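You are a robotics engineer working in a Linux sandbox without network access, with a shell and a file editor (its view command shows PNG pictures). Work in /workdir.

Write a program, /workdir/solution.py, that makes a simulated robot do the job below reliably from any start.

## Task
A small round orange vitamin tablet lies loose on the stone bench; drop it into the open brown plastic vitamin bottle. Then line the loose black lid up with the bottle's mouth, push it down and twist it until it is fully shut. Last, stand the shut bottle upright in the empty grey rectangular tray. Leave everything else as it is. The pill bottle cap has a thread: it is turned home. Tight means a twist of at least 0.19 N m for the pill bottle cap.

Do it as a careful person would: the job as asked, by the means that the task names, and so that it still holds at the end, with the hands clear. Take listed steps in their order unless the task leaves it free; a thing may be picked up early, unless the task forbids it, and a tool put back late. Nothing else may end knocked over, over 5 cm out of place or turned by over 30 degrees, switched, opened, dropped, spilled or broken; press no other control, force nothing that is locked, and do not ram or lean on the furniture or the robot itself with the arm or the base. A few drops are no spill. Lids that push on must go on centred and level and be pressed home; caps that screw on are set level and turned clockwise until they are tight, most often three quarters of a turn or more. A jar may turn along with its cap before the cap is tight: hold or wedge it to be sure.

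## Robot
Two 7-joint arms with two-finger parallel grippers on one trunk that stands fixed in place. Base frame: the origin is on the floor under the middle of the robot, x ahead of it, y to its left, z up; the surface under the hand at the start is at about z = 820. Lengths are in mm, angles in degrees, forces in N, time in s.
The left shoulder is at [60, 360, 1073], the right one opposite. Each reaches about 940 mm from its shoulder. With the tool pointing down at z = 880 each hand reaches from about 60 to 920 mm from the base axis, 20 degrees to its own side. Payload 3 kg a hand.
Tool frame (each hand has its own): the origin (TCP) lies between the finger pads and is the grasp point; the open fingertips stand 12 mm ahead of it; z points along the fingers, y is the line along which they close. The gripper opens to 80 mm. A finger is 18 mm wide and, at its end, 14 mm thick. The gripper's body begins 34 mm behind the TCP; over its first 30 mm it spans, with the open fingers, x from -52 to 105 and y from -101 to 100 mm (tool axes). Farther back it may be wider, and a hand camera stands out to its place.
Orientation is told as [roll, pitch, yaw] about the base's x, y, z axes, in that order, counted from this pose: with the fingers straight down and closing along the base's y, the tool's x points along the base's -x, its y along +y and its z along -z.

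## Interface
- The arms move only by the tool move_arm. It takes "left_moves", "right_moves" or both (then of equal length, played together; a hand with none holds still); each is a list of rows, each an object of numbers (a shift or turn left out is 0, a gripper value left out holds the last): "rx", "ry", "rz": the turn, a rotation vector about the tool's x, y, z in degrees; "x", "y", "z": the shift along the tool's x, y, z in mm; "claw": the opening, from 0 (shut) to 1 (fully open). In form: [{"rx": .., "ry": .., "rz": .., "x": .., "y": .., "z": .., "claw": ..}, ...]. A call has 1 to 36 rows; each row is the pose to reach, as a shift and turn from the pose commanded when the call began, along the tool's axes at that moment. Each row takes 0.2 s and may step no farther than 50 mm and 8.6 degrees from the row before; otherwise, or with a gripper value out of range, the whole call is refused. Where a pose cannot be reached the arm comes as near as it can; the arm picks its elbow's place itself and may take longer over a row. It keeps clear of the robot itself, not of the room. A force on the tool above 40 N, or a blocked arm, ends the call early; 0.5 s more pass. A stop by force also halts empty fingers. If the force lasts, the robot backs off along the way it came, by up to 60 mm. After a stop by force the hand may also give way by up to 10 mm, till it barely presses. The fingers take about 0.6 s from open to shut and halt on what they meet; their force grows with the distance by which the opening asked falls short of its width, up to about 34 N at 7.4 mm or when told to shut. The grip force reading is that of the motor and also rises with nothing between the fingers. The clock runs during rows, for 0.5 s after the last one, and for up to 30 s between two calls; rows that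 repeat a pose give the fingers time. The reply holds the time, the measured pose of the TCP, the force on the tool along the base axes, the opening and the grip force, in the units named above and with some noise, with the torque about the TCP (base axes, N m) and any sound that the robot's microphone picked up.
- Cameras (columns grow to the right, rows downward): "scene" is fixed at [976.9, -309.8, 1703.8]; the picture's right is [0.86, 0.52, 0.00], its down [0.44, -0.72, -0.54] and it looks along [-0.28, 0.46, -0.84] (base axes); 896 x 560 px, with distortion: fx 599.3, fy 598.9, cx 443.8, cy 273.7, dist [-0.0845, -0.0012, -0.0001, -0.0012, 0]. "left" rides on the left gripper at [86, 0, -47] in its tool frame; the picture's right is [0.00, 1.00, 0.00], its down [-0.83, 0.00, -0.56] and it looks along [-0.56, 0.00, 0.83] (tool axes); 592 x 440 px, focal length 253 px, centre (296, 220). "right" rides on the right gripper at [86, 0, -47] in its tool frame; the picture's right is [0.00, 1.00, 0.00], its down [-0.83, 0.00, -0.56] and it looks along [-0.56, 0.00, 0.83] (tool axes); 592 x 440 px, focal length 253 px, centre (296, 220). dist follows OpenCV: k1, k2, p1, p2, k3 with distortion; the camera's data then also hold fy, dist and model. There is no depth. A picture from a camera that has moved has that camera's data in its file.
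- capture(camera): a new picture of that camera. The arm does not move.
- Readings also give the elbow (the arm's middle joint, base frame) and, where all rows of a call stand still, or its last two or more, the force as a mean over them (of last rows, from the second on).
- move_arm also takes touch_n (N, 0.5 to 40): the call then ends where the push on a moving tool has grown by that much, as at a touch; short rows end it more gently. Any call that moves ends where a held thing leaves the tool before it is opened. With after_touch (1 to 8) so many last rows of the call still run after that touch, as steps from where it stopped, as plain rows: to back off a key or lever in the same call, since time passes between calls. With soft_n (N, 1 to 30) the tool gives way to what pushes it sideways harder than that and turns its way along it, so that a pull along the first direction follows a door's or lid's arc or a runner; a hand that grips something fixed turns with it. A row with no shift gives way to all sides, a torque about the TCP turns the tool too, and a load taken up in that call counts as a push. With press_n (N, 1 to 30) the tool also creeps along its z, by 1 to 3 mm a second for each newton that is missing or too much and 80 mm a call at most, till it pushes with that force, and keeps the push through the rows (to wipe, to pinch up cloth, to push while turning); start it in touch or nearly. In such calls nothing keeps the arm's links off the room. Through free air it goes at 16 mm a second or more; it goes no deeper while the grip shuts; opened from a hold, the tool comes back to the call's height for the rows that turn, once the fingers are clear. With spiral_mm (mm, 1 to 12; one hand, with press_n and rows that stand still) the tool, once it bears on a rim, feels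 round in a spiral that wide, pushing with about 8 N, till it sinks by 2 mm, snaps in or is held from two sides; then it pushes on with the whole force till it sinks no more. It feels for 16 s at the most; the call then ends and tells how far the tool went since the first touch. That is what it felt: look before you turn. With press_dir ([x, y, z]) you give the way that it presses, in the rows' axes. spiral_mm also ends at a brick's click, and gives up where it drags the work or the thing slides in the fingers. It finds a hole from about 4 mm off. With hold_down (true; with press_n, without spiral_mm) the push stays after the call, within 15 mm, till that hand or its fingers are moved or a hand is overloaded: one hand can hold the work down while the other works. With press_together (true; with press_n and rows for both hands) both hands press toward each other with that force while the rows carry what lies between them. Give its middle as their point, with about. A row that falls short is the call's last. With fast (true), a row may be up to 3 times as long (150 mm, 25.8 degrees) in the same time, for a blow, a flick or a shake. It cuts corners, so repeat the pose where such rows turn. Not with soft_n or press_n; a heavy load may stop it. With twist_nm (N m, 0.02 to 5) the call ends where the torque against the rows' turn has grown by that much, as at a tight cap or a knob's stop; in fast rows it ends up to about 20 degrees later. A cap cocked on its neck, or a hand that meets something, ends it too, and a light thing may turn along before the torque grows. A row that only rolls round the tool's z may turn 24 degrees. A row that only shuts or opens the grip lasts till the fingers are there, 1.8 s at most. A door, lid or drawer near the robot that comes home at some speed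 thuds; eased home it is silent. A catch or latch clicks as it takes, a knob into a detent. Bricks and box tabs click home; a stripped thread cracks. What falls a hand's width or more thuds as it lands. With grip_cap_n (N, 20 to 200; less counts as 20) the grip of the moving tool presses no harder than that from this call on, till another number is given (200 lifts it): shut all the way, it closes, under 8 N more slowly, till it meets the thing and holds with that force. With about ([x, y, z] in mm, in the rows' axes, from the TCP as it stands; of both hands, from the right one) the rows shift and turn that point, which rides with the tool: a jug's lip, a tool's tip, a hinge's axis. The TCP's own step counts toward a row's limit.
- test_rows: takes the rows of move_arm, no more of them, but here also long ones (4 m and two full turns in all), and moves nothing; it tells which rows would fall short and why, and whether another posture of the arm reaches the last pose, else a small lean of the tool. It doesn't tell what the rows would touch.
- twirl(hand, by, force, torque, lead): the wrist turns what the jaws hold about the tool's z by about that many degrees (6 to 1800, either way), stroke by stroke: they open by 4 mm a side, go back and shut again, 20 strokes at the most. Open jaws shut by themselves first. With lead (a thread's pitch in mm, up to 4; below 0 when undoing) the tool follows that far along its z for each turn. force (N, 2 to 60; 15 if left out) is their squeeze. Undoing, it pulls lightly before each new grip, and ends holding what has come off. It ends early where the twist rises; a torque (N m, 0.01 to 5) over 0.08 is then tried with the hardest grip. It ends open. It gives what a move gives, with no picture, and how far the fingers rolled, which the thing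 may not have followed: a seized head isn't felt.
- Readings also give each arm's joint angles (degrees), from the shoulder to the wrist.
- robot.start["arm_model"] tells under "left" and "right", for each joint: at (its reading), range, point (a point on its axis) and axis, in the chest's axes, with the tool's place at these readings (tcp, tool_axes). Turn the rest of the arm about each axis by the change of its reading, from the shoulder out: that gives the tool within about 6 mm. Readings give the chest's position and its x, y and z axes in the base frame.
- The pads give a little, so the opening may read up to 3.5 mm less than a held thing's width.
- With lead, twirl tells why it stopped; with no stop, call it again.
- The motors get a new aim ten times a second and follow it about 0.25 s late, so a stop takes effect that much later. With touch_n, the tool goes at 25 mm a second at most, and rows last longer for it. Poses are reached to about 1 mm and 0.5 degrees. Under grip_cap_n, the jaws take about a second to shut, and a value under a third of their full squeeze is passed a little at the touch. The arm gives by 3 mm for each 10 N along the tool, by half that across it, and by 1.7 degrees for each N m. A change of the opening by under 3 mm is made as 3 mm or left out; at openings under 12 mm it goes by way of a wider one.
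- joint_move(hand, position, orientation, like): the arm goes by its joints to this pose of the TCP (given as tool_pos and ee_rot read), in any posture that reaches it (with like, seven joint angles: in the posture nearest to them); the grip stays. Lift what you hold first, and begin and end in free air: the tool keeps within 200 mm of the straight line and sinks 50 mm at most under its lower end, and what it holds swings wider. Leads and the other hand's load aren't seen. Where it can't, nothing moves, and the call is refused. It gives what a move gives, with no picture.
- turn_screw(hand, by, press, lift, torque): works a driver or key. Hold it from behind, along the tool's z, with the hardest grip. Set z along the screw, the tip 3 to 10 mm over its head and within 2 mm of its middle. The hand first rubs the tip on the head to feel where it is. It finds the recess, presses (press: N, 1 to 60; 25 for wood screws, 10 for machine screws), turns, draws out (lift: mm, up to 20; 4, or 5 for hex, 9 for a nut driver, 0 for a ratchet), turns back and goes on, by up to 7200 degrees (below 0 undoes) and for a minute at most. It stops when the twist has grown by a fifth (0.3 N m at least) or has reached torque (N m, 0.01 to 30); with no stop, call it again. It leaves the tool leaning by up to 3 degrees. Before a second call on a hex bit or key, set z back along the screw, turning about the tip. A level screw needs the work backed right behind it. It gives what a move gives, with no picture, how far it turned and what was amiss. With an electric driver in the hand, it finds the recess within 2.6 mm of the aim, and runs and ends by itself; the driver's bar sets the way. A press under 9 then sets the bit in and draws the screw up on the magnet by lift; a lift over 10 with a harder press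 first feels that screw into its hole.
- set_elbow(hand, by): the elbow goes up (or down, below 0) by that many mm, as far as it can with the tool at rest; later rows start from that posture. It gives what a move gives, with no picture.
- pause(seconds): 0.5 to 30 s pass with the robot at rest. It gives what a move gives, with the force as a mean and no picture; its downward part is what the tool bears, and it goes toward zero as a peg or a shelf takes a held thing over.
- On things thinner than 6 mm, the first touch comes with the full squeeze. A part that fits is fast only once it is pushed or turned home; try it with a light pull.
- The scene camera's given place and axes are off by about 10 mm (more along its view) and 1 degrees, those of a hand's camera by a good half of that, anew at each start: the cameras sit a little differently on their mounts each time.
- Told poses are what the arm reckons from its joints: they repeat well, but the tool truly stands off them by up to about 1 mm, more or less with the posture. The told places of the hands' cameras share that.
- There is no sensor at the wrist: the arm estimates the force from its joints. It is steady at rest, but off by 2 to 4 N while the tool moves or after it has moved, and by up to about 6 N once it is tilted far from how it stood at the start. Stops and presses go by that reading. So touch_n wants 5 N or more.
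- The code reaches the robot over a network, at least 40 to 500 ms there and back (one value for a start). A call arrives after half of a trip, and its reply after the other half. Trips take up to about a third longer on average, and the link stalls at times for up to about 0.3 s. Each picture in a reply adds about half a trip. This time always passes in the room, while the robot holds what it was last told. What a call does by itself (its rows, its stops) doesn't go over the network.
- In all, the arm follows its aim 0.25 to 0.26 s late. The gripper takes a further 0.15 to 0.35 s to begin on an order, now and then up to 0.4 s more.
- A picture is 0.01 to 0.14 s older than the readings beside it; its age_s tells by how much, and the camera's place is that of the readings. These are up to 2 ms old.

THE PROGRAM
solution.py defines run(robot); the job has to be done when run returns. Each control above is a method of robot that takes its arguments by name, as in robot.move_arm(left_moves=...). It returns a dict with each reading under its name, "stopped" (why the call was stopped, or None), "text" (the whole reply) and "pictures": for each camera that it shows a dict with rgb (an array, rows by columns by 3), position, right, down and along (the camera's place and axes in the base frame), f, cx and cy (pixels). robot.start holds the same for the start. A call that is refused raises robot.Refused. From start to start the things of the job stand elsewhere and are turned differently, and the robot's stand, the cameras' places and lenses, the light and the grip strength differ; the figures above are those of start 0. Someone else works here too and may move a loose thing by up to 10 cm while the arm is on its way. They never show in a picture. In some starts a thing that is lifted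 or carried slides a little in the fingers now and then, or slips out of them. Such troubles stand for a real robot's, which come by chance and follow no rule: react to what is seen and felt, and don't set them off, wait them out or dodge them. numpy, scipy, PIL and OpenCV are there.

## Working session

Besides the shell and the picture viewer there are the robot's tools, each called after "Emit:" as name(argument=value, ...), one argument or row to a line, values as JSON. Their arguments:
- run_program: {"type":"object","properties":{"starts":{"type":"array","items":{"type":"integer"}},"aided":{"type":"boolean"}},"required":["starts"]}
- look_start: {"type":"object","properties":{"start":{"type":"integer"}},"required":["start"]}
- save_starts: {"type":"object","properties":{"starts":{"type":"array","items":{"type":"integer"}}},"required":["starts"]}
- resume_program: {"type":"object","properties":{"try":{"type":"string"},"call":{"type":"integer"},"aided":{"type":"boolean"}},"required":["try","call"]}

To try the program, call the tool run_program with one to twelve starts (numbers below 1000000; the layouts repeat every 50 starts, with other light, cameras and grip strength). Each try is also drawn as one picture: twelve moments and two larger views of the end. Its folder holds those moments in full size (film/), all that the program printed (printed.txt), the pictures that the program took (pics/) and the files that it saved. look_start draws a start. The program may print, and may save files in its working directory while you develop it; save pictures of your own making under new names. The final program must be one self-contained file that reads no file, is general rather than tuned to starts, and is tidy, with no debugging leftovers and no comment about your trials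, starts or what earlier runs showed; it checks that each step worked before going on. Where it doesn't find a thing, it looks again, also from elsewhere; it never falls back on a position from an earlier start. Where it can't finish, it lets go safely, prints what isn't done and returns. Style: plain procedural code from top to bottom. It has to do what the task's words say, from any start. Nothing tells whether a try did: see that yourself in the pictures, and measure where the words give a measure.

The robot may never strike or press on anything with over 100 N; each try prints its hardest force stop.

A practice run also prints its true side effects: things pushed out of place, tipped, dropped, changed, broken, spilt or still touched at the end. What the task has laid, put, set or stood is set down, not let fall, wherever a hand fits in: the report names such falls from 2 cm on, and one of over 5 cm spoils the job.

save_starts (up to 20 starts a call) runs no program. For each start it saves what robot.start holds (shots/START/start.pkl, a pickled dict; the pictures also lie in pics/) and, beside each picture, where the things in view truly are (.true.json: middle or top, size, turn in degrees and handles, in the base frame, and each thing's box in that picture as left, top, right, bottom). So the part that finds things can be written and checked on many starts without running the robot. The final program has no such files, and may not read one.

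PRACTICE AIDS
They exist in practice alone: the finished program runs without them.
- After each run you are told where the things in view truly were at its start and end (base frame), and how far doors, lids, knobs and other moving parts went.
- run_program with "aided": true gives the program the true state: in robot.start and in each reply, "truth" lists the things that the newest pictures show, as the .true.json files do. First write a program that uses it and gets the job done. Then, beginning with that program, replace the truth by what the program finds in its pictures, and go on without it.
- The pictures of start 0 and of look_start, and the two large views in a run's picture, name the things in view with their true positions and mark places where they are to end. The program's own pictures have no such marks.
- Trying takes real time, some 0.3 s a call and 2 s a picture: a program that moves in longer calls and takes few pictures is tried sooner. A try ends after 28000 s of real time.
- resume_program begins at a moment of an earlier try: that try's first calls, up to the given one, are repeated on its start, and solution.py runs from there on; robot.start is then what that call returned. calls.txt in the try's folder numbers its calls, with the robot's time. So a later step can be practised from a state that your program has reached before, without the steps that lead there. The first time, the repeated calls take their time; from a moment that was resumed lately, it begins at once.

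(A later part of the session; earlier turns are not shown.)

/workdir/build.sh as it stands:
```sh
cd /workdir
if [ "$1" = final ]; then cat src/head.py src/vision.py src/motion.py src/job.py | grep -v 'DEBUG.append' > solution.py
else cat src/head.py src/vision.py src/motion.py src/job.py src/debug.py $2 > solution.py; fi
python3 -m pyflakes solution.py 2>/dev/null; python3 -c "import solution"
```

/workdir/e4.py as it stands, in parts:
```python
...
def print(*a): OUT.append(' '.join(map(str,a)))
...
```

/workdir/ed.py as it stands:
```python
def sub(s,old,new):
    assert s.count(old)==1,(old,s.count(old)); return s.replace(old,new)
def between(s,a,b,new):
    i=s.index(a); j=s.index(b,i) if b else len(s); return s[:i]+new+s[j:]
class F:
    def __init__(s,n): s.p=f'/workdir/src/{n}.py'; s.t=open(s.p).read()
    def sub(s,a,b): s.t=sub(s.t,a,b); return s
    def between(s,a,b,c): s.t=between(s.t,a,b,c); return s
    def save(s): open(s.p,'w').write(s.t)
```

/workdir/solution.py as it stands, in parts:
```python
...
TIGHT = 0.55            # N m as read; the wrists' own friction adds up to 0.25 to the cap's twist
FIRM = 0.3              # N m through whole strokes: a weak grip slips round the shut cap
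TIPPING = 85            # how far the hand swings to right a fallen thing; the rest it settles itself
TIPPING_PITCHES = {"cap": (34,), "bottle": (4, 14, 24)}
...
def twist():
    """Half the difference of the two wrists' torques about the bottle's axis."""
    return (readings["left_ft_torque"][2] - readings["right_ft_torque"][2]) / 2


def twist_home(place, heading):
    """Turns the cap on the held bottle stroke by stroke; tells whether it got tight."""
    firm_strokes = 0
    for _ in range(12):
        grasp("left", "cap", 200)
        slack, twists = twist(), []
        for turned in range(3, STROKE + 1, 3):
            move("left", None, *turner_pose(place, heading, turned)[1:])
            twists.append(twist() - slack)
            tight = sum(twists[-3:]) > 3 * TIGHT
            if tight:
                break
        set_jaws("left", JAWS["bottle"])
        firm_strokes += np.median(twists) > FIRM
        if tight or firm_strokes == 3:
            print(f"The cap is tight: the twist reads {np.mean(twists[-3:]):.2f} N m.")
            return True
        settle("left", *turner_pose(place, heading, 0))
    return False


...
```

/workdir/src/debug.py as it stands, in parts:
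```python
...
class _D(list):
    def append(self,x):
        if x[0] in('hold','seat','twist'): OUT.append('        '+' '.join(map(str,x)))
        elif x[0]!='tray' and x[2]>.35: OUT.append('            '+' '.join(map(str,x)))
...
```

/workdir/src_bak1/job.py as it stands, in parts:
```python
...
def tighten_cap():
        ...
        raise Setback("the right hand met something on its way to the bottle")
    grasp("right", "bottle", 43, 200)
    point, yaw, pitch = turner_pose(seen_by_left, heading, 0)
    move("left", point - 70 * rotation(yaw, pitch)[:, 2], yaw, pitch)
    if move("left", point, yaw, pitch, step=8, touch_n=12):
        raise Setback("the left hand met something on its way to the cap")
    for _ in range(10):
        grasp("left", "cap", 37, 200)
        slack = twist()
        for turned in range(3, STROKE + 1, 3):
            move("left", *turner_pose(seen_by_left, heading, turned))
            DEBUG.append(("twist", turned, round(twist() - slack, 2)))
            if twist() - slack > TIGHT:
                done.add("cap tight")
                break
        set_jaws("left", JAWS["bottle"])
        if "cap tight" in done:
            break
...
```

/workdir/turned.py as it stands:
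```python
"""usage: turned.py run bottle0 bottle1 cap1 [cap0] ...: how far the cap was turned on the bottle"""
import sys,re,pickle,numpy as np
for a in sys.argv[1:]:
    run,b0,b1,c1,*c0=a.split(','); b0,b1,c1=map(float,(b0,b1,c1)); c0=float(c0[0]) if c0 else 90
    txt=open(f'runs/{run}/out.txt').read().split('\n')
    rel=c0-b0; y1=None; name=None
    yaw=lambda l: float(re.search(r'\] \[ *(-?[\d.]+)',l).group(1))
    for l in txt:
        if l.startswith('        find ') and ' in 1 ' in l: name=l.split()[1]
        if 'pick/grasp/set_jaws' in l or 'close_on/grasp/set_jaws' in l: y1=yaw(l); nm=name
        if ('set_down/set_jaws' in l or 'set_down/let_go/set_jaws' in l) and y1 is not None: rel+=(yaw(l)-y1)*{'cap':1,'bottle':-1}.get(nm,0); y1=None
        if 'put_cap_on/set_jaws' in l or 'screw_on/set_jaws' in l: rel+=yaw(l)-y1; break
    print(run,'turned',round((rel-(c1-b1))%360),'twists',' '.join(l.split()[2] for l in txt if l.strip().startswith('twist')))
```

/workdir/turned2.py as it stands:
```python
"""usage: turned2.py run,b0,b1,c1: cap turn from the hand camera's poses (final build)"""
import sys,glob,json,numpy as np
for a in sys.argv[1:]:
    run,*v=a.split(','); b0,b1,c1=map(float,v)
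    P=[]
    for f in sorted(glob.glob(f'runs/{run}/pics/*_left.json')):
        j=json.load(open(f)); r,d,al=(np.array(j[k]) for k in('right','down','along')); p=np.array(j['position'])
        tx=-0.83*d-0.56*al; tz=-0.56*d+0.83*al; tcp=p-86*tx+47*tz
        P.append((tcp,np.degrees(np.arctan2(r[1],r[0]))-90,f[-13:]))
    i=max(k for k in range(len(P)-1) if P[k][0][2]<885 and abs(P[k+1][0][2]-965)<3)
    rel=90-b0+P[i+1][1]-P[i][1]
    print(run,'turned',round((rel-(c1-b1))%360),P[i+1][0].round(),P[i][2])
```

```bash
cd /workdir && cp final_copy.txt solution.py; cat > t25.py <<'EOF'
import glob,re,numpy as np
seqs=[]
for f in sorted(glob.glob('runs/0[34]*/out.txt')):
    if int(f[5:8])<37: continue
    cur=None
    for l in open(f):
        if 'tighten_cap/grasp/set_jaws' in l:
            cur=dict(run=f[5:18],g=float(re.search(r' g([\d.]+)',l).group(1)),s=[]); seqs.append(cur)
        if l.strip().startswith('twist ') and cur is not None: cur['s'].append(float(l.split()[2]))
seqs=[q for q in seqs if q['s']]
print(len(seqs),'grips',np.percentile([q['g'] for q in seqs],[0,10,50,90,100]))
strong=[q for q in seqs if q['g']>25]
for thr in (0.3,0.35,0.4,0.45):
    pre=[]
    for q in strong:
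        s=np.array(q['s']); k=np.argmax(s>0.55) if (s>0.55).any() else len(s)
        pre.append((s[:k]>thr).sum())
    print(thr,len(strong),np.bincount(pre))
for q in sorted(seqs,key=lambda q:-sum(x>0.3 for x in q['s']))[:12]:
    s=np.array(q['s']); ends=[int(np.argmax(np.cumsum(s>t)>=n))+1 if (s>t).sum()>=n else None for t,n in((.3,14),(.35,12),(.4,8))]
    print(q['run'],q['g'],len(s),ends,' '.join('%d'%(100*x) for x in s))
EOF
python3 t25.py
```

```text
98 grips [19.1  21.44 30.5  42.6  44.8 ]
0.3 72 [ 4  8 12 11 11  9  5  5  3  1  1  0  0  1  0  0  0  0  0  0  0  0  1]
0.35 72 [13 12 15  9 11  7  0  2  0  1  1  0  0  0  0  0  0  0  0  0  0  1]
0.4 72 [22 23 10  8  5  1  0  1  1  0  0  0  0  0  0  0  1]
0.45 72 [41 16  8  5  1  0  0  0  0  1]
037_start200/ 19.4 57 [34, 36, 37] 11 14 17 22 24 26 26 49 39 53 56 30 36 31 28 24 18 26 2 11 10 39 39 34 47 33 19 26 13 4 11 34 38 42 41 52 46 30 27 23 10 10 32 47 53 38 40 47 41 45 48 47 28 26 54 47 68
038_start30/o 20.1 36 [20, 18, 18] 27 22 28 36 36 40 49 50 44 38 21 16 22 55 50 44 47 47 47 39 38 37 31 20 21 38 49 55 33 37 52 50 45 37 35 7
044_start132/ 23.5 33 [19, 19, 16] 12 23 28 32 47 44 42 42 31 13 40 57 39 53 60 51 39 27 39 34 33 22 48 67 32 56 56 46 35 30 52 60 73
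048_start147/ 25.8 39 [23, 23, 22] 30 26 15 12 28 30 35 43 49 33 26 36 22 24 55 45 57 36 37 42 56 54 53 53 46 24 22 41 43 43 27 19 16 31 69 56 49 70 77
043_start207/ 20.2 30 [20, 21, 26] 16 18 24 21 36 37 41 53 55 55 51 33 42 37 18 8 40 44 34 34 40 37 34 39 36 42 36 36 66 68
043_start208/ 28.2 39 [23, 22, 20] 3 8 8 15 22 24 39 47 31 46 38 42 41 26 18 26 55 55 54 45 41 40 47 47 7 47 37 23 23 36 44 43 47 14 17 2 41 84 69
048_start175/ 20.5 34 [19, 20, 23] 16 17 12 24 40 46 37 34 28 37 38 52 61 52 44 45 50 31 33 38 32 38 57 61 15 37 -3 21 32 30 15 28 35 7
043_start131/ 21.2 32 [24, 24, 20] 4 6 8 6 14 10 14 -1 -1 30 41 31 55 49 51 57 45 35 54 54 53 49 46 43 48 19 22 3 17 71 69 63
049_start187/ 23.7 36 [32, 34, 33] 10 15 10 14 12 10 16 23 14 20 17 15 33 16 21 42 40 35 44 47 47 46 38 31 56 34 38 23 23 28 15 45 46 48 64 69
038_start20/o 26.7 24 [22, 24, 22] 19 3 21 31 28 34 18 36 35 23 49 37 41 14 23 34 52 43 44 41 50 72 42 56
038_start22/o 21.5 16 [15, 16, 15] 28 32 36 35 41 40 35 47 47 39 55 56 43 56 61 65
037_start164/ 24.3 28 [None, 28, 26] 8 17 9 23 17 24 34 28 41 36 26 27 19 17 44 53 46 53 52 53 36 21 15 -3 11 60 55 55
```

```bash
cd /workdir && python3 - <<'EOF'
from ed import *
F('head').sub('''FIRM = 0.3              # N m through whole strokes: a weak grip slips round the shut cap
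''','''FIRM = 0.4              # N m as read, again and again: a weak grip slips round the shut bottle below TIGHT
''').save()
F('job').sub('''    firm_strokes = 0
''','''    twists = []
''').sub('''        slack, twists = twist(), []
''','''        slack = twist()
''').sub('''            tight = sum(twists[-3:]) > 3 * TIGHT
''','''            tight = sum(twists[-3:]) > 3 * TIGHT or sum(value > FIRM for value in twists) >= 9
''').sub('''        firm_strokes += np.median(twists) > FIRM
        if tight or firm_strokes == 3:
            print(f"The cap is tight: the twist reads {np.mean(twists[-3:]):.2f} N m.")
''','''        if tight:
            print(f"The cap is tight: the twist read up to {max(twists):.2f} N m.")
''').save()
EOF
sh build.sh; grep -A21 "^def twist_home" solution.py
```

```text
def twist_home(place, heading):
    """Turns the cap on the held bottle stroke by stroke; tells whether it got tight."""
    twists = []
    for _ in range(12):
        grasp("left", "cap", 200)
        slack = twist()
        for turned in range(3, STROKE + 1, 3):
            move("left", None, *turner_pose(place, heading, turned)[1:])
            twists.append(twist() - slack)
            DEBUG.append(("twist", turned, round(twist() - slack, 2)))
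            tight = sum(twists[-3:]) > 3 * TIGHT or sum(value > FIRM for value in twists) >= 9
            if tight:
                break
        set_jaws("left", JAWS["bottle"])
        if tight:
            print(f"The cap is tight: the twist read up to {max(twists):.2f} N m.")
            return True
        settle("left", *turner_pose(place, heading, 0))
    return False


def tighten_cap():
```

Emit:
run_program(
  starts=[267,200,30,132,207,22],
)

```text
start 267: the program ran to its end; ended at 293 s after 189 calls; force stops 0; side effects: none; picture: runs/056_start267/film.png
truly, at the start (base frame, mm): chewable tablet middle [763.0, -240.0, 823.0], turned -137.0 degrees; pill bottle middle [680.0, 24.0, 860.0], turned -4.0 degrees; unit2 drawer3 in tray top [707.0, 223.0, 824.0], turned -62.0 degrees; drawer tray middle [707.0, 223.0, 837.0], turned -62.0 degrees; pill bottle cap middle [680.0, 80.0, 828.0], turned 90.0 degrees
truly, at the end (base frame, mm): pill bottle middle [709.0, 222.0, 864.0], turned -91.0 degrees; unit2 drawer3 in tray top [707.0, 223.0, 824.0], turned -62.0 degrees; pill bottle cap middle [709.0, 222.0, 899.0], turned -138.0 degrees; drawer tray middle [707.0, 223.0, 837.0], turned -62.0 degrees
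truly, parts that move: cosmetics fridge door turns from 0 (shut) to 110 (open) degrees: 0 at the start, 0 to 0 on the way, 0 at the end; face care drawer slides from 0 (shut) to 390 (open) mm: 0 at the start, 0 to 0 on the way, 0 at the end; steamer switch turns from -10 (shut) to 10 (open) degrees: -10 at the start, -10 to -10 on the way, -10 at the end; lipstick drawer slides from 0 (shut) to 390 (open) mm: 0 at the start, 0 to 0 on the way, 0 at the end; hand care drawer slides from 0 (shut) to 390 (open) mm: 0 at the start, 0 to 0 on the way, 0 at the end; ultrasonic start button slides from 0 (shut) to 3 (open) mm: -0 at the start, -0 to -0 on the way, -0 at the end; wax heat dial turns from 0 (shut) to 160 (open) degrees: 0 at the start, 0 to 0 on the way, 0 at the end; wax warmer lid turns from 0 (shut) to 105 (open) degrees: -0 at the start, -0 to -0 on the way, -0 at the end
54 ['stopped in row 4 (left hand): the held thing left the tool; the commanded pose is now the measured one']
54 Setback: the bottle slipped out of the fingers
235 The cap is tight: the twist read up to 0.57 N m.
293 The shut bottle stands in the tray with the tablet in it.

start 200: the program ran to its end; ended at 274 s after 147 calls; force stops 0; side effects: none; picture: runs/056_start200/film.png
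truly, at the start (base frame, mm): chewable tablet middle [752.0, -198.0, 823.0], turned 65.0 degrees; pill bottle middle [842.0, 38.0, 860.0], turned 172.0 degrees; unit2 drawer3 in tray top [769.0, 433.0, 824.0], turned 35.0 degrees; pill bottle cap middle [730.0, 80.0, 828.0], turned 90.0 degrees
truly, at the end (base frame, mm): pill bottle middle [769.0, 432.0, 864.0], turned 155.0 degrees; unit2 drawer3 in tray top [769.0, 433.0, 824.0], turned 35.0 degrees; pill bottle cap middle [769.0, 432.0, 899.0], turned -89.0 degrees; drawer tray middle [769.0, 433.0, 837.0], turned 35.0 degrees
truly, parts that move: face care drawer slides from 0 (shut) to 390 (open) mm: 0 at the start, 0 to 0 on the way, 0 at the end; cosmetics fridge door turns from 0 (shut) to 110 (open) degrees: 0 at the start, 0 to 0 on the way, 0 at the end; lipstick drawer slides from 0 (shut) to 390 (open) mm: 0 at the start, 0 to 0 on the way, 0 at the end; hand care drawer slides from 0 (shut) to 390 (open) mm: 0 at the start, 0 to 0 on the way, 0 at the end; wax heat dial turns from 0 (shut) to 160 (open) degrees: 0 at the start, 0 to 0 on the way, 0 at the end; wax warmer lid turns from 0 (shut) to 105 (open) degrees: -0 at the start, -0 to -0 on the way, -0 at the end; steamer switch turns from -10 (shut) to 10 (open) degrees: -10 at the start, -10 to -10 on the way, -10 at the end; foot care drawer slides from 0 (shut) to 390 (open) mm: 0 at the start, 0 to 0 on the way, 0 at the end
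202 The cap is tight: the twist read up to 0.58 N m.
274 The shut bottle stands in the tray with the tablet in it.

start 30: the program ran to its end; ended at 271 s after 160 calls; force stops 0; side effects: none; picture: runs/056_start30/film.png
truly, at the start (base frame, mm): chewable tablet middle [732.0, -479.0, 823.0], turned -40.0 degrees; pill bottle middle [830.0, 37.0, 860.0], turned 106.0 degrees; unit2 drawer3 in tray top [725.0, 300.0, 824.0], turned 34.0 degrees; drawer tray middle [725.0, 300.0, 837.0], turned 34.0 degrees; pill bottle cap middle [730.0, 30.0, 828.0], turned 90.0 degrees
truly, at the end (base frame, mm): pill bottle middle [726.0, 300.0, 864.0], turned 74.0 degrees; unit2 drawer3 in tray top [725.0, 300.0, 824.0], turned 34.0 degrees; pill bottle cap middle [726.0, 300.0, 899.0], turned -82.0 degrees; drawer tray middle [725.0, 300.0, 837.0], turned 34.0 degrees
truly, parts that move: face care drawer slides from 0 (shut) to 390 (open) mm: 0 at the start, 0 to 0 on the way, 0 at the end; hand care drawer slides from 0 (shut) to 390 (open) mm: 0 at the start, 0 to 0 on the way, 0 at the end; lipstick drawer slides from 0 (shut) to 390 (open) mm: 0 at the start, 0 to 0 on the way, 0 at the end; wax heat dial turns from 0 (shut) to 160 (open) degrees: 0 at the start, 0 to 0 on the way, 0 at the end; foot care drawer slides from 0 (shut) to 390 (open) mm: 0 at the start, 0 to 0 on the way, 0 at the end; cosmetics fridge door turns from 0 (shut) to 110 (open) degrees: 0 at the start, 0 to 0 on the way, 0 at the end; steamer switch turns from -10 (shut) to 10 (open) degrees: -10 at the start, -10 to -10 on the way, -10 at the end; ultrasonic start button slides from 0 (shut) to 3 (open) mm: -0 at the start, -0 to -0 on the way,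 -0 at the end
211 The cap is tight: the twist read up to 0.63 N m.
271 The shut bottle stands in the tray with the tablet in it.

start 132: the program ran to its end; ended at 253 s after 137 calls; force stops 0; side effects: none; picture: runs/056_start132/film.png
truly, at the start (base frame, mm): chewable tablet middle [809.0, -380.0, 823.0], turned 101.0 degrees; pill bottle middle [670.0, -93.0, 860.0], turned -109.0 degrees; unit2 drawer3 in tray top [737.0, 340.0, 824.0], turned 18.0 degrees; pill bottle cap middle [680.0, 80.0, 828.0], turned 90.0 degrees; drawer tray middle [737.0, 340.0, 837.0], turned 18.0 degrees
truly, at the end (base frame, mm): pill bottle middle [737.0, 340.0, 864.0], turned -137.0 degrees; unit2 drawer3 in tray top [737.0, 340.0, 824.0], turned 18.0 degrees; pill bottle cap middle [737.0, 340.0, 899.0], turned -116.0 degrees; drawer tray middle [737.0, 340.0, 837.0], turned 18.0 degrees
truly, parts that move: cosmetics fridge door turns from 0 (shut) to 110 (open) degrees: 0 at the start, 0 to 0 on the way, 0 at the end; face care drawer slides from 0 (shut) to 390 (open) mm: 0 at the start, 0 to 0 on the way, 0 at the end; steamer switch turns from -10 (shut) to 10 (open) degrees: -10 at the start, -10 to -10 on the way, -10 at the end; ultrasonic start button slides from 0 (shut) to 3 (open) mm: -0 at the start, -0 to -0 on the way, -0 at the end; lipstick drawer slides from 0 (shut) to 390 (open) mm: 0 at the start, 0 to 0 on the way, 0 at the end; hand care drawer slides from 0 (shut) to 390 (open) mm: 0 at the start, 0 to 0 on the way, 0 at the end; wax heat dial turns from 0 (shut) to 160 (open) degrees: 0 at the start, 0 to 0 on the way, 0 at the end; steamer lid turns from 0 (shut) to 105 (open) degrees: -0 at the start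, -0 to -0 on the way, -0 at the end
184 The cap is tight: the twist read up to 0.73 N m.
253 The shut bottle stands in the tray with the tablet in it.

start 207: the program ran to its end; ended at 394 s after 205 calls; force stops 0; side effects: none; picture: runs/056_start207/film.png
truly, at the start (base frame, mm): chewable tablet middle [719.0, -228.0, 823.0], turned 42.0 degrees; pill bottle middle [642.0, -51.0, 860.0], turned -37.0 degrees; unit2 drawer3 in tray top [666.0, 334.0, 824.0], turned 36.0 degrees; drawer tray middle [666.0, 334.0, 837.0], turned 36.0 degrees; pill bottle cap middle [680.0, 80.0, 828.0], turned 90.0 degrees
truly, at the end (base frame, mm): pill bottle middle [667.0, 332.0, 864.0], turned 178.0 degrees; unit2 drawer3 in tray top [666.0, 334.0, 824.0], turned 36.0 degrees; pill bottle cap middle [667.0, 332.0, 899.0], turned 145.0 degrees; drawer tray middle [666.0, 334.0, 837.0], turned 36.0 degrees
truly, parts that move: cosmetics fridge door turns from 0 (shut) to 110 (open) degrees: 0 at the start, 0 to 0 on the way, 0 at the end; face care drawer slides from 0 (shut) to 390 (open) mm: 0 at the start, 0 to 0 on the way, 0 at the end; steamer switch turns from -10 (shut) to 10 (open) degrees: -10 at the start, -10 to -10 on the way, -10 at the end; ultrasonic start button slides from 0 (shut) to 3 (open) mm: -0 at the start, -0 to -0 on the way, -0 at the end; lipstick drawer slides from 0 (shut) to 390 (open) mm: 0 at the start, 0 to 0 on the way, 0 at the end; hand care drawer slides from 0 (shut) to 390 (open) mm: 0 at the start, 0 to 0 on the way, 0 at the end; wax heat dial turns from 0 (shut) to 160 (open) degrees: 0 at the start, 0 to 0 on the way, 0 at the end
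222 The cap is tight: the twist read up to 0.63 N m.
264 ['stopped in row 7 (left hand): the held thing left the tool; the commanded pose is now the measured one']
264 Setback: the bottle slipped out of the fingers
394 The shut bottle stands in the tray with the tablet in it.

start 22: the program ran to its end; ended at 277 s after 170 calls; force stops 0; side effects: none; picture: runs/056_start22/film.png
truly, at the start (base frame, mm): chewable tablet middle [651.0, -294.0, 823.0], turned 164.0 degrees; pill bottle middle [586.0, 116.0, 860.0], turned -30.0 degrees; unit2 drawer3 in tray top [689.0, 462.0, 824.0], turned 54.0 degrees; drawer tray middle [689.0, 462.0, 837.0], turned 54.0 degrees; pill bottle cap middle [680.0, 130.0, 828.0], turned 90.0 degrees; ring middle [888.0, 409.0, 828.0], turned 90.0 degrees
truly, at the end (base frame, mm): pill bottle middle [688.0, 461.0, 864.0], turned -76.0 degrees; unit2 drawer3 in tray top [689.0, 462.0, 824.0], turned 54.0 degrees; pill bottle cap middle [688.0, 461.0, 899.0], turned -107.0 degrees; drawer tray middle [689.0, 462.0, 837.0], turned 54.0 degrees
truly, parts that move: cosmetics fridge door turns from 0 (shut) to 110 (open) degrees: 0 at the start, 0 to 0 on the way, 0 at the end; face care drawer slides from 0 (shut) to 390 (open) mm: 0 at the start, 0 to 0 on the way, 0 at the end; ultrasonic start button slides from 0 (shut) to 3 (open) mm: -0 at the start, -0 to -0 on the way, -0 at the end; hand care drawer slides from 0 (shut) to 390 (open) mm: 0 at the start, 0 to 0 on the way, 0 at the end; wax heat dial turns from 0 (shut) to 160 (open) degrees: 0 at the start, 0 to 0 on the way, 0 at the end; steamer switch turns from -10 (shut) to 10 (open) degrees: -10 at the start, -10 to -10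 on the way, -10 at the end; foot care drawer slides from 0 (shut) to 390 (open) mm: 0 at the start, 0 to 0 on the way, 0 at the end; mask drawer slides from 0 (shut) to 390 (open) mm: 0 at the start, 0 to 0 on the way, 0 at the end
212 The cap is tight: the twist read up to 0.70 N m.
277 The shut bottle stands in the tray with the tablet in it.
```

```bash
cd /workdir && python3 turned.py 056_start267,-4,-91,-138 056_start200,172,155,-89 056_start30,106,74,-82 056_start132,-109,-137,-116 056_start207,-37,178,145 056_start22,-30,-76,-107 | cut -c1-260; sh build.sh final; awk 'length>120' solution.py; grep -c -i -E "debug|pickle|truth|open\(" solution.py; cp -r src src_bak9; cp solution.py final_copy.txt; md5sum solution.py; ls runs | grep -E "start3[0-9][0-9]$"
```

```text
056_start267 turned 249 twists 0.0 0.03 0.14 0.13 0.21 0.2 0.15 0.19 0.24 0.27 0.14 0.13 0.21 0.2 0.5 0.54 0.57 0.53 0.4 0.49 0.42 0.39 0.48 0.29 0.18 0.25 0.55
056_start200 turned 270 twists 0.29 0.32 0.26 0.41 0.32 0.43 0.4 0.55 0.58 0.57
056_start30 turned 266 twists 0.16 0.29 0.2 0.32 0.38 0.45 0.35 0.24 0.32 0.36 0.42 0.32 0.58 0.54 0.52 0.63
056_start132 turned 269 twists 0.19 0.18 0.21 0.34 0.27 0.37 0.38 0.22 0.24 0.25 0.3 0.73 0.62
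056_start207 turned 274 twists 0.11 0.1 0.22 0.22 0.3 0.34 0.34 0.52 0.63 0.52
056_start22 turned 267 twists 0.17 0.09 0.32 0.35 0.26 0.28 0.2 0.24 0.35 0.44 0.66 0.43 0.53 0.37 0.52 0.5 0.32 0.37 0.1 0.17 0.49 0.66 0.7
0
143a58b4e4d3df39e2d91674b232eeac  solution.py
```

Emit:
run_program(
  starts=[301,304,308,311,315,319,323,327,331,336,342,347],
)

```text
start 301: the program ran to its end; ended at 209 s after 130 calls; force stops 0; side effects: none; picture: runs/057_start301/film.png
truly, at the start (base frame, mm): chewable tablet middle [578.0, -367.0, 823.0], turned 59.0 degrees; pill bottle middle [618.0, -62.0, 860.0], turned 104.0 degrees; unit2 drawer3 in tray top [745.0, 449.0, 824.0], turned -3.0 degrees; pill bottle cap middle [680.0, 80.0, 828.0], turned 90.0 degrees
truly, at the end (base frame, mm): pill bottle middle [744.0, 449.0, 864.0], turned 89.0 degrees; unit2 drawer3 in tray top [745.0, 449.0, 824.0], turned -3.0 degrees; pill bottle cap middle [744.0, 449.0, 899.0], turned -104.0 degrees; drawer tray middle [745.0, 449.0, 837.0], turned -3.0 degrees
truly, parts that move: cosmetics fridge door turns from 0 (shut) to 110 (open) degrees: 0 at the start, 0 to 0 on the way, 0 at the end; face care drawer slides from 0 (shut) to 390 (open) mm: 0 at the start, 0 to 0 on the way, 0 at the end; steamer switch turns from -10 (shut) to 10 (open) degrees: -10 at the start, -10 to -10 on the way, -10 at the end; ultrasonic start button slides from 0 (shut) to 3 (open) mm: -0 at the start, -0 to -0 on the way, -0 at the end; lipstick drawer slides from 0 (shut) to 390 (open) mm: 0 at the start, 0 to 0 on the way, 0 at the end; hand care drawer slides from 0 (shut) to 390 (open) mm: 0 at the start, 0 to 0 on the way, 0 at the end; wax heat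 dial turns from 0 (shut) to 160 (open) degrees: 0 at the start, 0 to 0 on the way, 0 at the end; mask drawer slides from 0 (shut) to 390 (open) mm: 0 at the start, 0 to 0 on the way, 0 at the end
The cap is tight: the twist read up to 0.90 N m.
The shut bottle stands in the tray with the tablet in it.

start 304: the program ran to its end; ended at 264 s after 161 calls; force stops 0; side effects: none; picture: runs/057_start304/film.png
truly, at the start (base frame, mm): chewable tablet middle [767.0, -217.0, 823.0], turned -91.0 degrees; pill bottle middle [585.0, -114.0, 860.0], turned -100.0 degrees; unit2 drawer3 in tray top [694.0, 490.0, 824.0], turned -93.0 degrees; pill bottle cap middle [680.0, 130.0, 828.0], turned 90.0 degrees
truly, at the end (base frame, mm): pill bottle middle [695.0, 489.0, 864.0], turned -137.0 degrees; unit2 drawer3 in tray top [694.0, 490.0, 824.0], turned -93.0 degrees; pill bottle cap middle [695.0, 489.0, 899.0], turned -130.0 degrees; drawer tray middle [694.0, 490.0, 837.0], turned -93.0 degrees
truly, parts that move: cosmetics fridge door turns from 0 (shut) to 110 (open) degrees: 0 at the start, 0 to 0 on the way, 0 at the end; face care drawer slides from 0 (shut) to 390 (open) mm: 0 at the start, 0 to 0 on the way, 0 at the end; ultrasonic start button slides from 0 (shut) to 3 (open) mm: -0 at the start, -0 to -0 on the way, -0 at the end; hand care drawer slides from 0 (shut) to 390 (open) mm: 0 at the start, 0 to 0 on the way, 0 at the end; wax heat dial turns from 0 (shut) to 160 (open) degrees: 0 at the start, 0 to 0 on the way, 0 at the end; steamer switch turns from -10 (shut) to 10 (open) degrees: -10 at the start, -10 to -10 on the way, -10 at the end; steamer lid turns from 0 (shut) to 105 (open) degrees: -0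 at the start, -0 to -0 on the way, -0 at the end; foot care drawer slides from 0 (shut) to 390 (open) mm: 0 at the start, 0 to 0 on the way, 0 at the end
The cap is tight: the twist read up to 0.85 N m.
The shut bottle stands in the tray with the tablet in it.

start 308: the program ran to its end; ended at 314 s after 174 calls; force stops 0; side effects: none; picture: runs/057_start308/film.png
truly, at the start (base frame, mm): chewable tablet middle [837.0, -325.0, 823.0], turned -31.0 degrees; pill bottle middle [774.0, -37.0, 860.0], turned 53.0 degrees; unit2 drawer3 in tray top [772.0, 517.0, 824.0], turned 13.0 degrees; pill bottle cap middle [730.0, 130.0, 828.0], turned 90.0 degrees; serum bottle dropper middle [960.0, -310.0, 893.0], turned -100.0 degrees
truly, at the end (base frame, mm): pill bottle middle [772.0, 517.0, 864.0], turned -24.0 degrees; unit2 drawer3 in tray top [772.0, 517.0, 824.0], turned 13.0 degrees; pill bottle cap middle [772.0, 517.0, 899.0], turned -165.0 degrees; drawer tray middle [772.0, 517.0, 837.0], turned 13.0 degrees
truly, parts that move: face care drawer slides from 0 (shut) to 390 (open) mm: 0 at the start, 0 to 0 on the way, 0 at the end; cosmetics fridge door turns from 0 (shut) to 110 (open) degrees: 0 at the start, 0 to 0 on the way, 0 at the end; hand care drawer slides from 0 (shut) to 390 (open) mm: 0 at the start, 0 to 0 on the way, 0 at the end; wax heat dial turns from 0 (shut) to 160 (open) degrees: 0 at the start, 0 to 0 on the way, 0 at the end; steamer switch turns from -10 (shut) to 10 (open) degrees: -10 at the start, -10 to -10 on the way, -10 at the end; steamer lid turns from 0 (shut) to 105 (open) degrees: -0 at the start, -0 to -0 on the way, -0 at the end; foot care drawer slides from 0 (shut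) to 390 (open) mm: 0 at the start, 0 to 0 on the way, 0 at the end; mask drawer slides from 0 (shut) to 390 (open) mm: 0 at the start, 0 to 0 on the way, 0 at the end
The cap is tight: the twist read up to 0.57 N m.
The shut bottle stands in the tray with the tablet in it.

start 311: the program ran to its end; ended at 257 s after 145 calls; force stops 0; side effects: none; picture: runs/057_start311/film.png
truly, at the start (base frame, mm): chewable tablet middle [729.0, -232.0, 823.0], turned 97.0 degrees; pill bottle middle [790.0, 182.0, 860.0], turned 24.0 degrees; unit2 drawer3 in tray top [696.0, 410.0, 824.0], turned 94.0 degrees; pill bottle cap middle [680.0, 130.0, 828.0], turned 90.0 degrees
truly, at the end (base frame, mm): pill bottle middle [697.0, 410.0, 864.0], turned 10.0 degrees; unit2 drawer3 in tray top [696.0, 410.0, 824.0], turned 94.0 degrees; pill bottle cap middle [697.0, 410.0, 899.0], turned -98.0 degrees; drawer tray middle [696.0, 410.0, 837.0], turned 94.0 degrees
truly, parts that move: cosmetics fridge door turns from 0 (shut) to 110 (open) degrees: 0 at the start, 0 to 0 on the way, 0 at the end; face care drawer slides from 0 (shut) to 390 (open) mm: 0 at the start, 0 to 0 on the way, 0 at the end; ultrasonic start button slides from 0 (shut) to 3 (open) mm: -0 at the start, -0 to -0 on the way, -0 at the end; hand care drawer slides from 0 (shut) to 390 (open) mm: 0 at the start, 0 to 0 on the way, 0 at the end; wax heat dial turns from 0 (shut) to 160 (open) degrees: 0 at the start, 0 to 0 on the way, 0 at the end; steamer switch turns from -10 (shut) to 10 (open) degrees: -10 at the start, -10 to -10 on the way, -10 at the end; wax warmer lid turns from 0 (shut) to 105 (open) degrees: -0 at the start, -0 to -0 on the way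, -0 at the end; lipstick drawer slides from 0 (shut) to 390 (open) mm: 0 at the start, 0 to 0 on the way, 0 at the end
The cap is tight: the twist read up to 0.81 N m.
The shut bottle stands in the tray with the tablet in it.

start 315: the program ran to its end; ended at 245 s after 153 calls; force stops 0; side effects: none; picture: runs/057_start315/film.png
truly, at the start (base frame, mm): chewable tablet middle [648.0, -25.0, 823.0], turned 171.0 degrees; pill bottle middle [791.0, -32.0, 860.0], turned -51.0 degrees; unit2 drawer3 in tray top [763.0, 275.0, 824.0], turned -99.0 degrees; drawer tray middle [763.0, 275.0, 837.0], turned -99.0 degrees; pill bottle cap middle [730.0, 80.0, 828.0], turned 90.0 degrees
truly, at the end (base frame, mm): pill bottle middle [762.0, 274.0, 864.0], turned -75.0 degrees; unit2 drawer3 in tray top [763.0, 275.0, 824.0], turned -99.0 degrees; pill bottle cap middle [762.0, 274.0, 899.0], turned -92.0 degrees; drawer tray middle [763.0, 275.0, 837.0], turned -99.0 degrees
truly, parts that move: face care drawer slides from 0 (shut) to 390 (open) mm: 0 at the start, 0 to 0 on the way, 0 at the end; cosmetics fridge door turns from 0 (shut) to 110 (open) degrees: 0 at the start, 0 to 0 on the way, 0 at the end; lipstick drawer slides from 0 (shut) to 390 (open) mm: 0 at the start, 0 to 0 on the way, 0 at the end; hand care drawer slides from 0 (shut) to 390 (open) mm: 0 at the start, 0 to 0 on the way, 0 at the end; wax heat dial turns from 0 (shut) to 160 (open) degrees: 0 at the start, 0 to 0 on the way, 0 at the end; steamer switch turns from -10 (shut) to 10 (open) degrees: -10 at the start, -10 to -10 on the way, -10 at the end; wax warmer lid turns from 0 (shut) to 105 (open) degrees: -0 at the start, -0 to -0 on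 the way, -0 at the end; foot care drawer slides from 0 (shut) to 390 (open) mm: 0 at the start, 0 to 0 on the way, 0 at the end
The cap is tight: the twist read up to 1.07 N m.
The shut bottle stands in the tray with the tablet in it.

start 319: the program ran to its end; ended at 224 s after 147 calls; force stops 0; side effects: none; picture: runs/057_start319/film.png
truly, at the start (base frame, mm): chewable tablet middle [612.0, -136.0, 823.0], turned 76.0 degrees; pill bottle middle [723.0, -129.0, 860.0], turned 83.0 degrees; unit2 drawer3 in tray top [656.0, 251.0, 824.0], turned 84.0 degrees; drawer tray middle [656.0, 251.0, 837.0], turned 84.0 degrees; pill bottle cap middle [680.0, 30.0, 828.0], turned 90.0 degrees; ring middle [888.0, 309.0, 828.0], turned 90.0 degrees; bangle middle [912.0, 252.0, 831.0], turned 90.0 degrees; trinket dish middle [910.0, 280.0, 829.0], turned 94.0 degrees; ring middle [923.0, 319.0, 828.0], turned 90.0 degrees; serum bottle dropper middle [910.0, -410.0, 893.0], turned -100.0 degrees; wax spatula middle [910.0, 140.0, 821.0], turned 93.0 degrees
truly, at the end (base frame, mm): pill bottle middle [655.0, 251.0, 864.0], turned 69.0 degrees; unit2 drawer3 in tray top [656.0, 251.0, 824.0], turned 84.0 degrees; pill bottle cap middle [655.0, 251.0, 899.0], turned -97.0 degrees; drawer tray middle [656.0, 251.0, 837.0], turned 84.0 degrees
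truly, parts that move: face care drawer slides from 0 (shut) to 390 (open) mm: 0 at the start, 0 to 0 on the way, 0 at the end; cosmetics fridge door turns from 0 (shut) to 110 (open) degrees: 0 at the start, 0 to 0 on the way, 0 at the end; hand care drawer slides from 0 (shut) to 390 (open) mm: 0 at the start, 0 to 0 on the way, 0 at the end; steamer switch turns from -10 (shut) to 10 (open) degrees: -10 at the start, -10 to -10 on the way, -10 at the end; lipstick drawer slides from 0 (shut) to 390 (open) mm: 0 at the start, 0 to 0 on the way, 0 at the end; ultrasonic start button slides from 0 (shut) to 3 (open) mm: -0 at the start, -0 to -0 on the way, -0 at the end; wax heat dial turns from 0 (shut) to 160 (open) degrees: 0 at the start, 0 to 0 on the way, 0 at the end; foot care drawer slides from 0 (shut) to 390 (open) mm: 0 at the start, 0 to 0 on the way, 0 at the end
The cap is tight: the twist read up to 0.80 N m.
The shut bottle stands in the tray with the tablet in it.

start 323: the program ran to its end; ended at 256 s after 152 calls; force stops 0; side effects: none; picture: runs/057_start323/film.png
truly, at the start (base frame, mm): chewable tablet middle [601.0, -375.0, 823.0], turned 147.0 degrees; pill bottle middle [812.0, -73.0, 860.0], turned -137.0 degrees; unit2 drawer3 in tray top [644.0, 344.0, 824.0], turned -100.0 degrees; drawer tray middle [644.0, 344.0, 837.0], turned -100.0 degrees; pill bottle cap middle [680.0, 30.0, 828.0], turned 90.0 degrees
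truly, at the end (base frame, mm): pill bottle middle [640.0, 345.0, 864.0], turned -151.0 degrees; unit2 drawer3 in tray top [644.0, 344.0, 824.0], turned -100.0 degrees; pill bottle cap middle [640.0, 345.0, 899.0], turned -101.0 degrees; drawer tray middle [644.0, 344.0, 837.0], turned -100.0 degrees
truly, parts that move: face care drawer slides from 0 (shut) to 390 (open) mm: 0 at the start, 0 to 0 on the way, 0 at the end; cosmetics fridge door turns from 0 (shut) to 110 (open) degrees: 0 at the start, 0 to 0 on the way, 0 at the end; hand care drawer slides from 0 (shut) to 390 (open) mm: 0 at the start, 0 to 0 on the way, 0 at the end; steamer switch turns from -10 (shut) to 10 (open) degrees: -10 at the start, -10 to -10 on the way, -10 at the end; lipstick drawer slides from 0 (shut) to 390 (open) mm: 0 at the start, 0 to 0 on the way, 0 at the end; ultrasonic start button slides from 0 (shut) to 3 (open) mm: -0 at the start, -0 to -0 on the way, -0 at the end; wax heat dial turns from 0 (shut) to 160 (open) degrees: 0 at the start, 0 to 0 on the way, 0 at the end; wax warmer lid turns from 0 (shut) to 105 (open) degrees: -0 at the start, -0 to -0 on the way, -0 at the end
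The cap is tight: the twist read up to 0.58 N m.
The shut bottle stands in the tray with the tablet in it.

start 327: the program ran to its end; ended at 242 s after 156 calls; force stops 0; side effects: none; picture: runs/057_start327/film.png
truly, at the start (base frame, mm): chewable tablet middle [709.0, -60.0, 823.0], turned 163.0 degrees; pill bottle middle [624.0, -187.0, 860.0], turned -165.0 degrees; unit2 drawer3 in tray top [669.0, 306.0, 824.0], turned -137.0 degrees; drawer tray middle [669.0, 306.0, 837.0], turned -137.0 degrees; pill bottle cap middle [680.0, 30.0, 828.0], turned 90.0 degrees
truly, at the end (base frame, mm): pill bottle middle [671.0, 305.0, 864.0], turned 166.0 degrees; unit2 drawer3 in tray top [669.0, 306.0, 824.0], turned -137.0 degrees; pill bottle cap middle [671.0, 305.0, 899.0], turned -115.0 degrees; drawer tray middle [669.0, 306.0, 837.0], turned -137.0 degrees
truly, parts that move: face care drawer slides from 0 (shut) to 390 (open) mm: 0 at the start, 0 to 0 on the way, 0 at the end; cosmetics fridge door turns from 0 (shut) to 110 (open) degrees: 0 at the start, 0 to 0 on the way, 0 at the end; hand care drawer slides from 0 (shut) to 390 (open) mm: 0 at the start, 0 to 0 on the way, 0 at the end; steamer switch turns from -10 (shut) to 10 (open) degrees: -10 at the start, -10 to -10 on the way, -10 at the end; lipstick drawer slides from 0 (shut) to 390 (open) mm: 0 at the start, 0 to 0 on the way, 0 at the end; ultrasonic start button slides from 0 (shut) to 3 (open) mm: -0 at the start, -0 to -0 on the way, -0 at the end; wax heat dial turns from 0 (shut) to 160 (open) degrees: 0 at the start, 0 to 0 on the way, 0 at the end
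The cap is tight: the twist read up to 0.73 N m.
The shut bottle stands in the tray with the tablet in it.

start 331: the program ran to its end; ended at 301 s after 182 calls; force stops 0; side effects: none; picture: runs/057_start331/film.png
truly, at the start (base frame, mm): chewable tablet middle [710.0, -441.0, 823.0], turned 96.0 degrees; pill bottle middle [840.0, -146.0, 860.0], turned -50.0 degrees; unit2 drawer3 in tray top [755.0, 471.0, 824.0], turned -119.0 degrees; pill bottle cap middle [730.0, 80.0, 828.0], turned 90.0 degrees; drawer tray middle [755.0, 471.0, 837.0], turned -119.0 degrees
truly, at the end (base frame, mm): pill bottle middle [755.0, 471.0, 864.0], turned -67.0 degrees; unit2 drawer3 in tray top [755.0, 471.0, 824.0], turned -119.0 degrees; pill bottle cap middle [755.0, 471.0, 899.0], turned -80.0 degrees; drawer tray middle [755.0, 471.0, 837.0], turned -119.0 degrees
truly, parts that move: face care drawer slides from 0 (shut) to 390 (open) mm: 0 at the start, 0 to 0 on the way, 0 at the end; cosmetics fridge door turns from 0 (shut) to 110 (open) degrees: 0 at the start, 0 to 0 on the way, 0 at the end; lipstick drawer slides from 0 (shut) to 390 (open) mm: 0 at the start, 0 to 0 on the way, 0 at the end; hand care drawer slides from 0 (shut) to 390 (open) mm: 0 at the start, 0 to 0 on the way, 0 at the end; wax heat dial turns from 0 (shut) to 160 (open) degrees: 0 at the start, 0 to 0 on the way, 0 at the end; steamer lid turns from 0 (shut) to 105 (open) degrees: -0 at the start, -0 to -0 on the way, -0 at the end; wax warmer lid turns from 0 (shut) to 105 (open) degrees: -0 at the start, -0 to -0 on the way, -0 at the end; steamer switch turns from -10 (shut) to 10 (open) degrees: -10 at the start, -10 to -10 on the way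, -10 at the end
The cap is tight: the twist read up to 0.63 N m.
Setback: the bottle slipped out of the fingers
The shut bottle stands in the tray with the tablet in it.

start 336: the program ran to its end; ended at 563 s after 273 calls; force stops 0; side effects: none; picture: runs/057_start336/film.png
truly, at the start (base frame, mm): chewable tablet middle [758.0, -172.0, 823.0], turned -50.0 degrees; pill bottle middle [576.0, -181.0, 860.0], turned -150.0 degrees; unit2 drawer3 in tray top [701.0, 397.0, 824.0], turned -88.0 degrees; pill bottle cap middle [680.0, 30.0, 828.0], turned 90.0 degrees; drawer tray middle [701.0, 397.0, 837.0], turned -88.0 degrees; bangle middle [912.0, 252.0, 831.0], turned 90.0 degrees; wax spatula middle [910.0, 140.0, 821.0], turned 93.0 degrees; ring middle [888.0, 309.0, 828.0], turned 90.0 degrees; wax pot middle [910.0, 50.0, 856.0], turned -90.0 degrees; trinket dish middle [910.0, 280.0, 829.0], turned 94.0 degrees; ring middle [923.0, 319.0, 828.0], turned 90.0 degrees
truly, at the end (base frame, mm): pill bottle middle [700.0, 397.0, 864.0], turned -167.0 degrees; unit2 drawer3 in tray top [701.0, 397.0, 824.0], turned -88.0 degrees; pill bottle cap middle [700.0, 397.0, 899.0], turned -85.0 degrees; drawer tray middle [701.0, 397.0, 837.0], turned -88.0 degrees
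truly, parts that move: face care drawer slides from 0 (shut) to 390 (open) mm: 0 at the start, 0 to 0 on the way, 0 at the end; cosmetics fridge door turns from 0 (shut) to 110 (open) degrees: 0 at the start, 0 to 0 on the way, 0 at the end; hand care drawer slides from 0 (shut) to 390 (open) mm: 0 at the start, 0 to 0 on the way, 0 at the end; steamer switch turns from -10 (shut) to 10 (open) degrees: -10 at the start, -10 to -10 on the way, -10 at the end; lipstick drawer slides from 0 (shut) to 390 (open) mm: 0 at the start, 0 to 0 on the way, 0 at the end; ultrasonic start button slides from 0 (shut) to 3 (open) mm: -0 at the start, -0 to -0 on the way, -0 at the end; wax heat dial turns from 0 (shut) to 160 (open) degrees: 0 at the start, 0 to 0 on the way, 0 at the end; foot care drawer slides from 0 (shut) to 390 (open) mm: 0 at the start, 0 to 0 on the way, 0 at the end
Setback: the cap slipped out of the fingers
The cap is tight: the twist read up to 0.56 N m.
Setback: the bottle slipped out of the fingers
The shut bottle stands in the tray with the tablet in it.

start 342: the program ran to its end; ended at 233 s after 132 calls; force stops 0; side effects: none; picture: runs/057_start342/film.png
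truly, at the start (base frame, mm): chewable tablet middle [690.0, -223.0, 823.0], turned 167.0 degrees; pill bottle middle [714.0, -1.0, 860.0], turned -41.0 degrees; unit2 drawer3 in tray top [642.0, 296.0, 824.0], turned 139.0 degrees; drawer tray middle [642.0, 296.0, 837.0], turned 139.0 degrees; pill bottle cap middle [680.0, 80.0, 828.0], turned 90.0 degrees; serum bottle dropper middle [910.0, -360.0, 893.0], turned -100.0 degrees; serum bottle middle [910.0, -360.0, 852.0], turned -100.0 degrees; face cloth middle [938.0, -178.0, 823.0], its own corners [[1044.0, -274.0, 823.0], [1036.0, -77.0, 823.0], [837.0, -84.0, 823.0], [846.0, -282.0, 823.0]], 100% lying open
truly, at the end (base frame, mm): pill bottle middle [643.0, 298.0, 864.0], turned -61.0 degrees; unit2 drawer3 in tray top [642.0, 296.0, 824.0], turned 139.0 degrees; pill bottle cap middle [643.0, 298.0, 899.0], turned -101.0 degrees; drawer tray middle [642.0, 296.0, 837.0], turned 139.0 degrees
truly, parts that move: cosmetics fridge door turns from 0 (shut) to 110 (open) degrees: 0 at the start, 0 to 0 on the way, 0 at the end; face care drawer slides from 0 (shut) to 390 (open) mm: 0 at the start, 0 to 0 on the way, 0 at the end; steamer switch turns from -10 (shut) to 10 (open) degrees: -10 at the start, -10 to -10 on the way, -10 at the end; ultrasonic start button slides from 0 (shut) to 3 (open) mm: -0 at the start, -0 to -0 on the way, -0 at the end; lipstick drawer slides from 0 (shut) to 390 (open) mm: 0 at the start, 0 to 0 on the way, 0 at the end; hand care drawer slides from 0 (shut) to 390 (open) mm: 0 at the start, 0 to 0 on the way, 0 at the end; wax heat dial turns from 0 (shut) to 160 (open) degrees: 0 at the start, 0 to 0 on the way, 0 at the end; wax warmer lid turns from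 0 (shut) to 105 (open) degrees: -0 at the start, -0 to -0 on the way, -0 at the end
The cap is tight: the twist read up to 0.63 N m.
The shut bottle stands in the tray with the tablet in it.

start 347: the program ran to its end; ended at 264 s after 168 calls; force stops 0; side effects: none; picture: runs/057_start347/film.png
truly, at the start (base frame, mm): chewable tablet middle [694.0, -188.0, 823.0], turned -114.0 degrees; pill bottle middle [775.0, -198.0, 860.0], turned -136.0 degrees; unit2 drawer3 in tray top [718.0, 152.0, 824.0], turned -102.0 degrees; drawer tray middle [718.0, 152.0, 837.0], turned -102.0 degrees; ring middle [938.0, 209.0, 828.0], turned 90.0 degrees; pill bottle cap middle [730.0, -70.0, 828.0], turned 90.0 degrees; bangle middle [962.0, 152.0, 831.0], turned 90.0 degrees; trinket dish middle [960.0, 180.0, 829.0], turned 94.0 degrees; ring middle [973.0, 219.0, 828.0], turned 90.0 degrees
truly, at the end (base frame, mm): pill bottle middle [720.0, 152.0, 864.0], turned -165.0 degrees; unit2 drawer3 in tray top [718.0, 152.0, 824.0], turned -102.0 degrees; pill bottle cap middle [720.0, 152.0, 899.0], turned -77.0 degrees; drawer tray middle [718.0, 152.0, 837.0], turned -102.0 degrees
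truly, parts that move: hand care drawer slides from 0 (shut) to 390 (open) mm: 0 at the start, 0 to 0 on the way, 0 at the end; lipstick drawer slides from 0 (shut) to 390 (open) mm: 0 at the start, 0 to 0 on the way, 0 at the end; wax heat dial turns from 0 (shut) to 160 (open) degrees: 0 at the start, 0 to 0 on the way, 0 at the end; steamer switch turns from -10 (shut) to 10 (open) degrees: -10 at the start, -10 to -10 on the way, -10 at the end; foot care drawer slides from 0 (shut) to 390 (open) mm: 0 at the start, 0 to 0 on the way, 0 at the end; ultrasonic start button slides from 0 (shut) to 3 (open) mm: -0 at the start, -0 to -0 on the way, -0 at the end
The cap is tight: the twist read up to 0.76 N m.
The shut bottle stands in the tray with the tablet in it.
```

```bash
cd /workdir && md5sum solution.py final_copy.txt && wc -l solution.py && python3 turned2.py 057_start301,104,89,-104 057_start304,-100,-137,-130 057_start308,53,-24,-165 057_start311,24,10,-98 057_start315,-51,-75,-92 057_start319,83,69,-97 057_start323,-137,-151,-101 057_start327,-165,166,-115 057_start331,-50,-67,-80 057_start342,-41,-61,-101 057_start347,-136,-165,-77; ls runs | tail -14; cat runs/057_start336/printed.txt; cat runs/057_start331/printed.txt
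```

```text
143a58b4e4d3df39e2d91674b232eeac  solution.py
143a58b4e4d3df39e2d91674b232eeac  final_copy.txt
1396 solution.py
057_start301 turned 271 [619. -62. 965.] 062_left.json
057_start304 turned 270 [ 680. -109.  965.] 083_left.json
057_start308 turned 271 [741. -19. 965.] 083_left.json
057_start311 turned 272 [740.  26. 965.] 083_left.json
057_start315 turned 266 [742. -19. 966.] 092_left.json
057_start319 turned 271 [695. -81. 966.] 082_left.json
057_start323 turned 276 [710. -65. 965.] 091_left.json
057_start327 turned 268 [ 651. -139.  966.] 082_left.json
057_start331 turned 269 [726. -36. 965.] 083_left.json
057_start342 turned 270 [714.  -1. 965.] 062_left.json
057_start347 turned 270 [740.  26. 965.] 100_left.json
056_start267
056_start30
057_start301
057_start304
057_start308
057_start311
057_start315
057_start319
057_start323
057_start327
057_start331
057_start336
057_start342
057_start347
Setback: the cap slipped out of the fingers
The cap is tight: the twist read up to 0.56 N m.
Setback: the bottle slipped out of the fingers
The shut bottle stands in the tray with the tablet in it.
The cap is tight: the twist read up to 0.63 N m.
Setback: the bottle slipped out of the fingers
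The shut bottle stands in the tray with the tablet in it.
```

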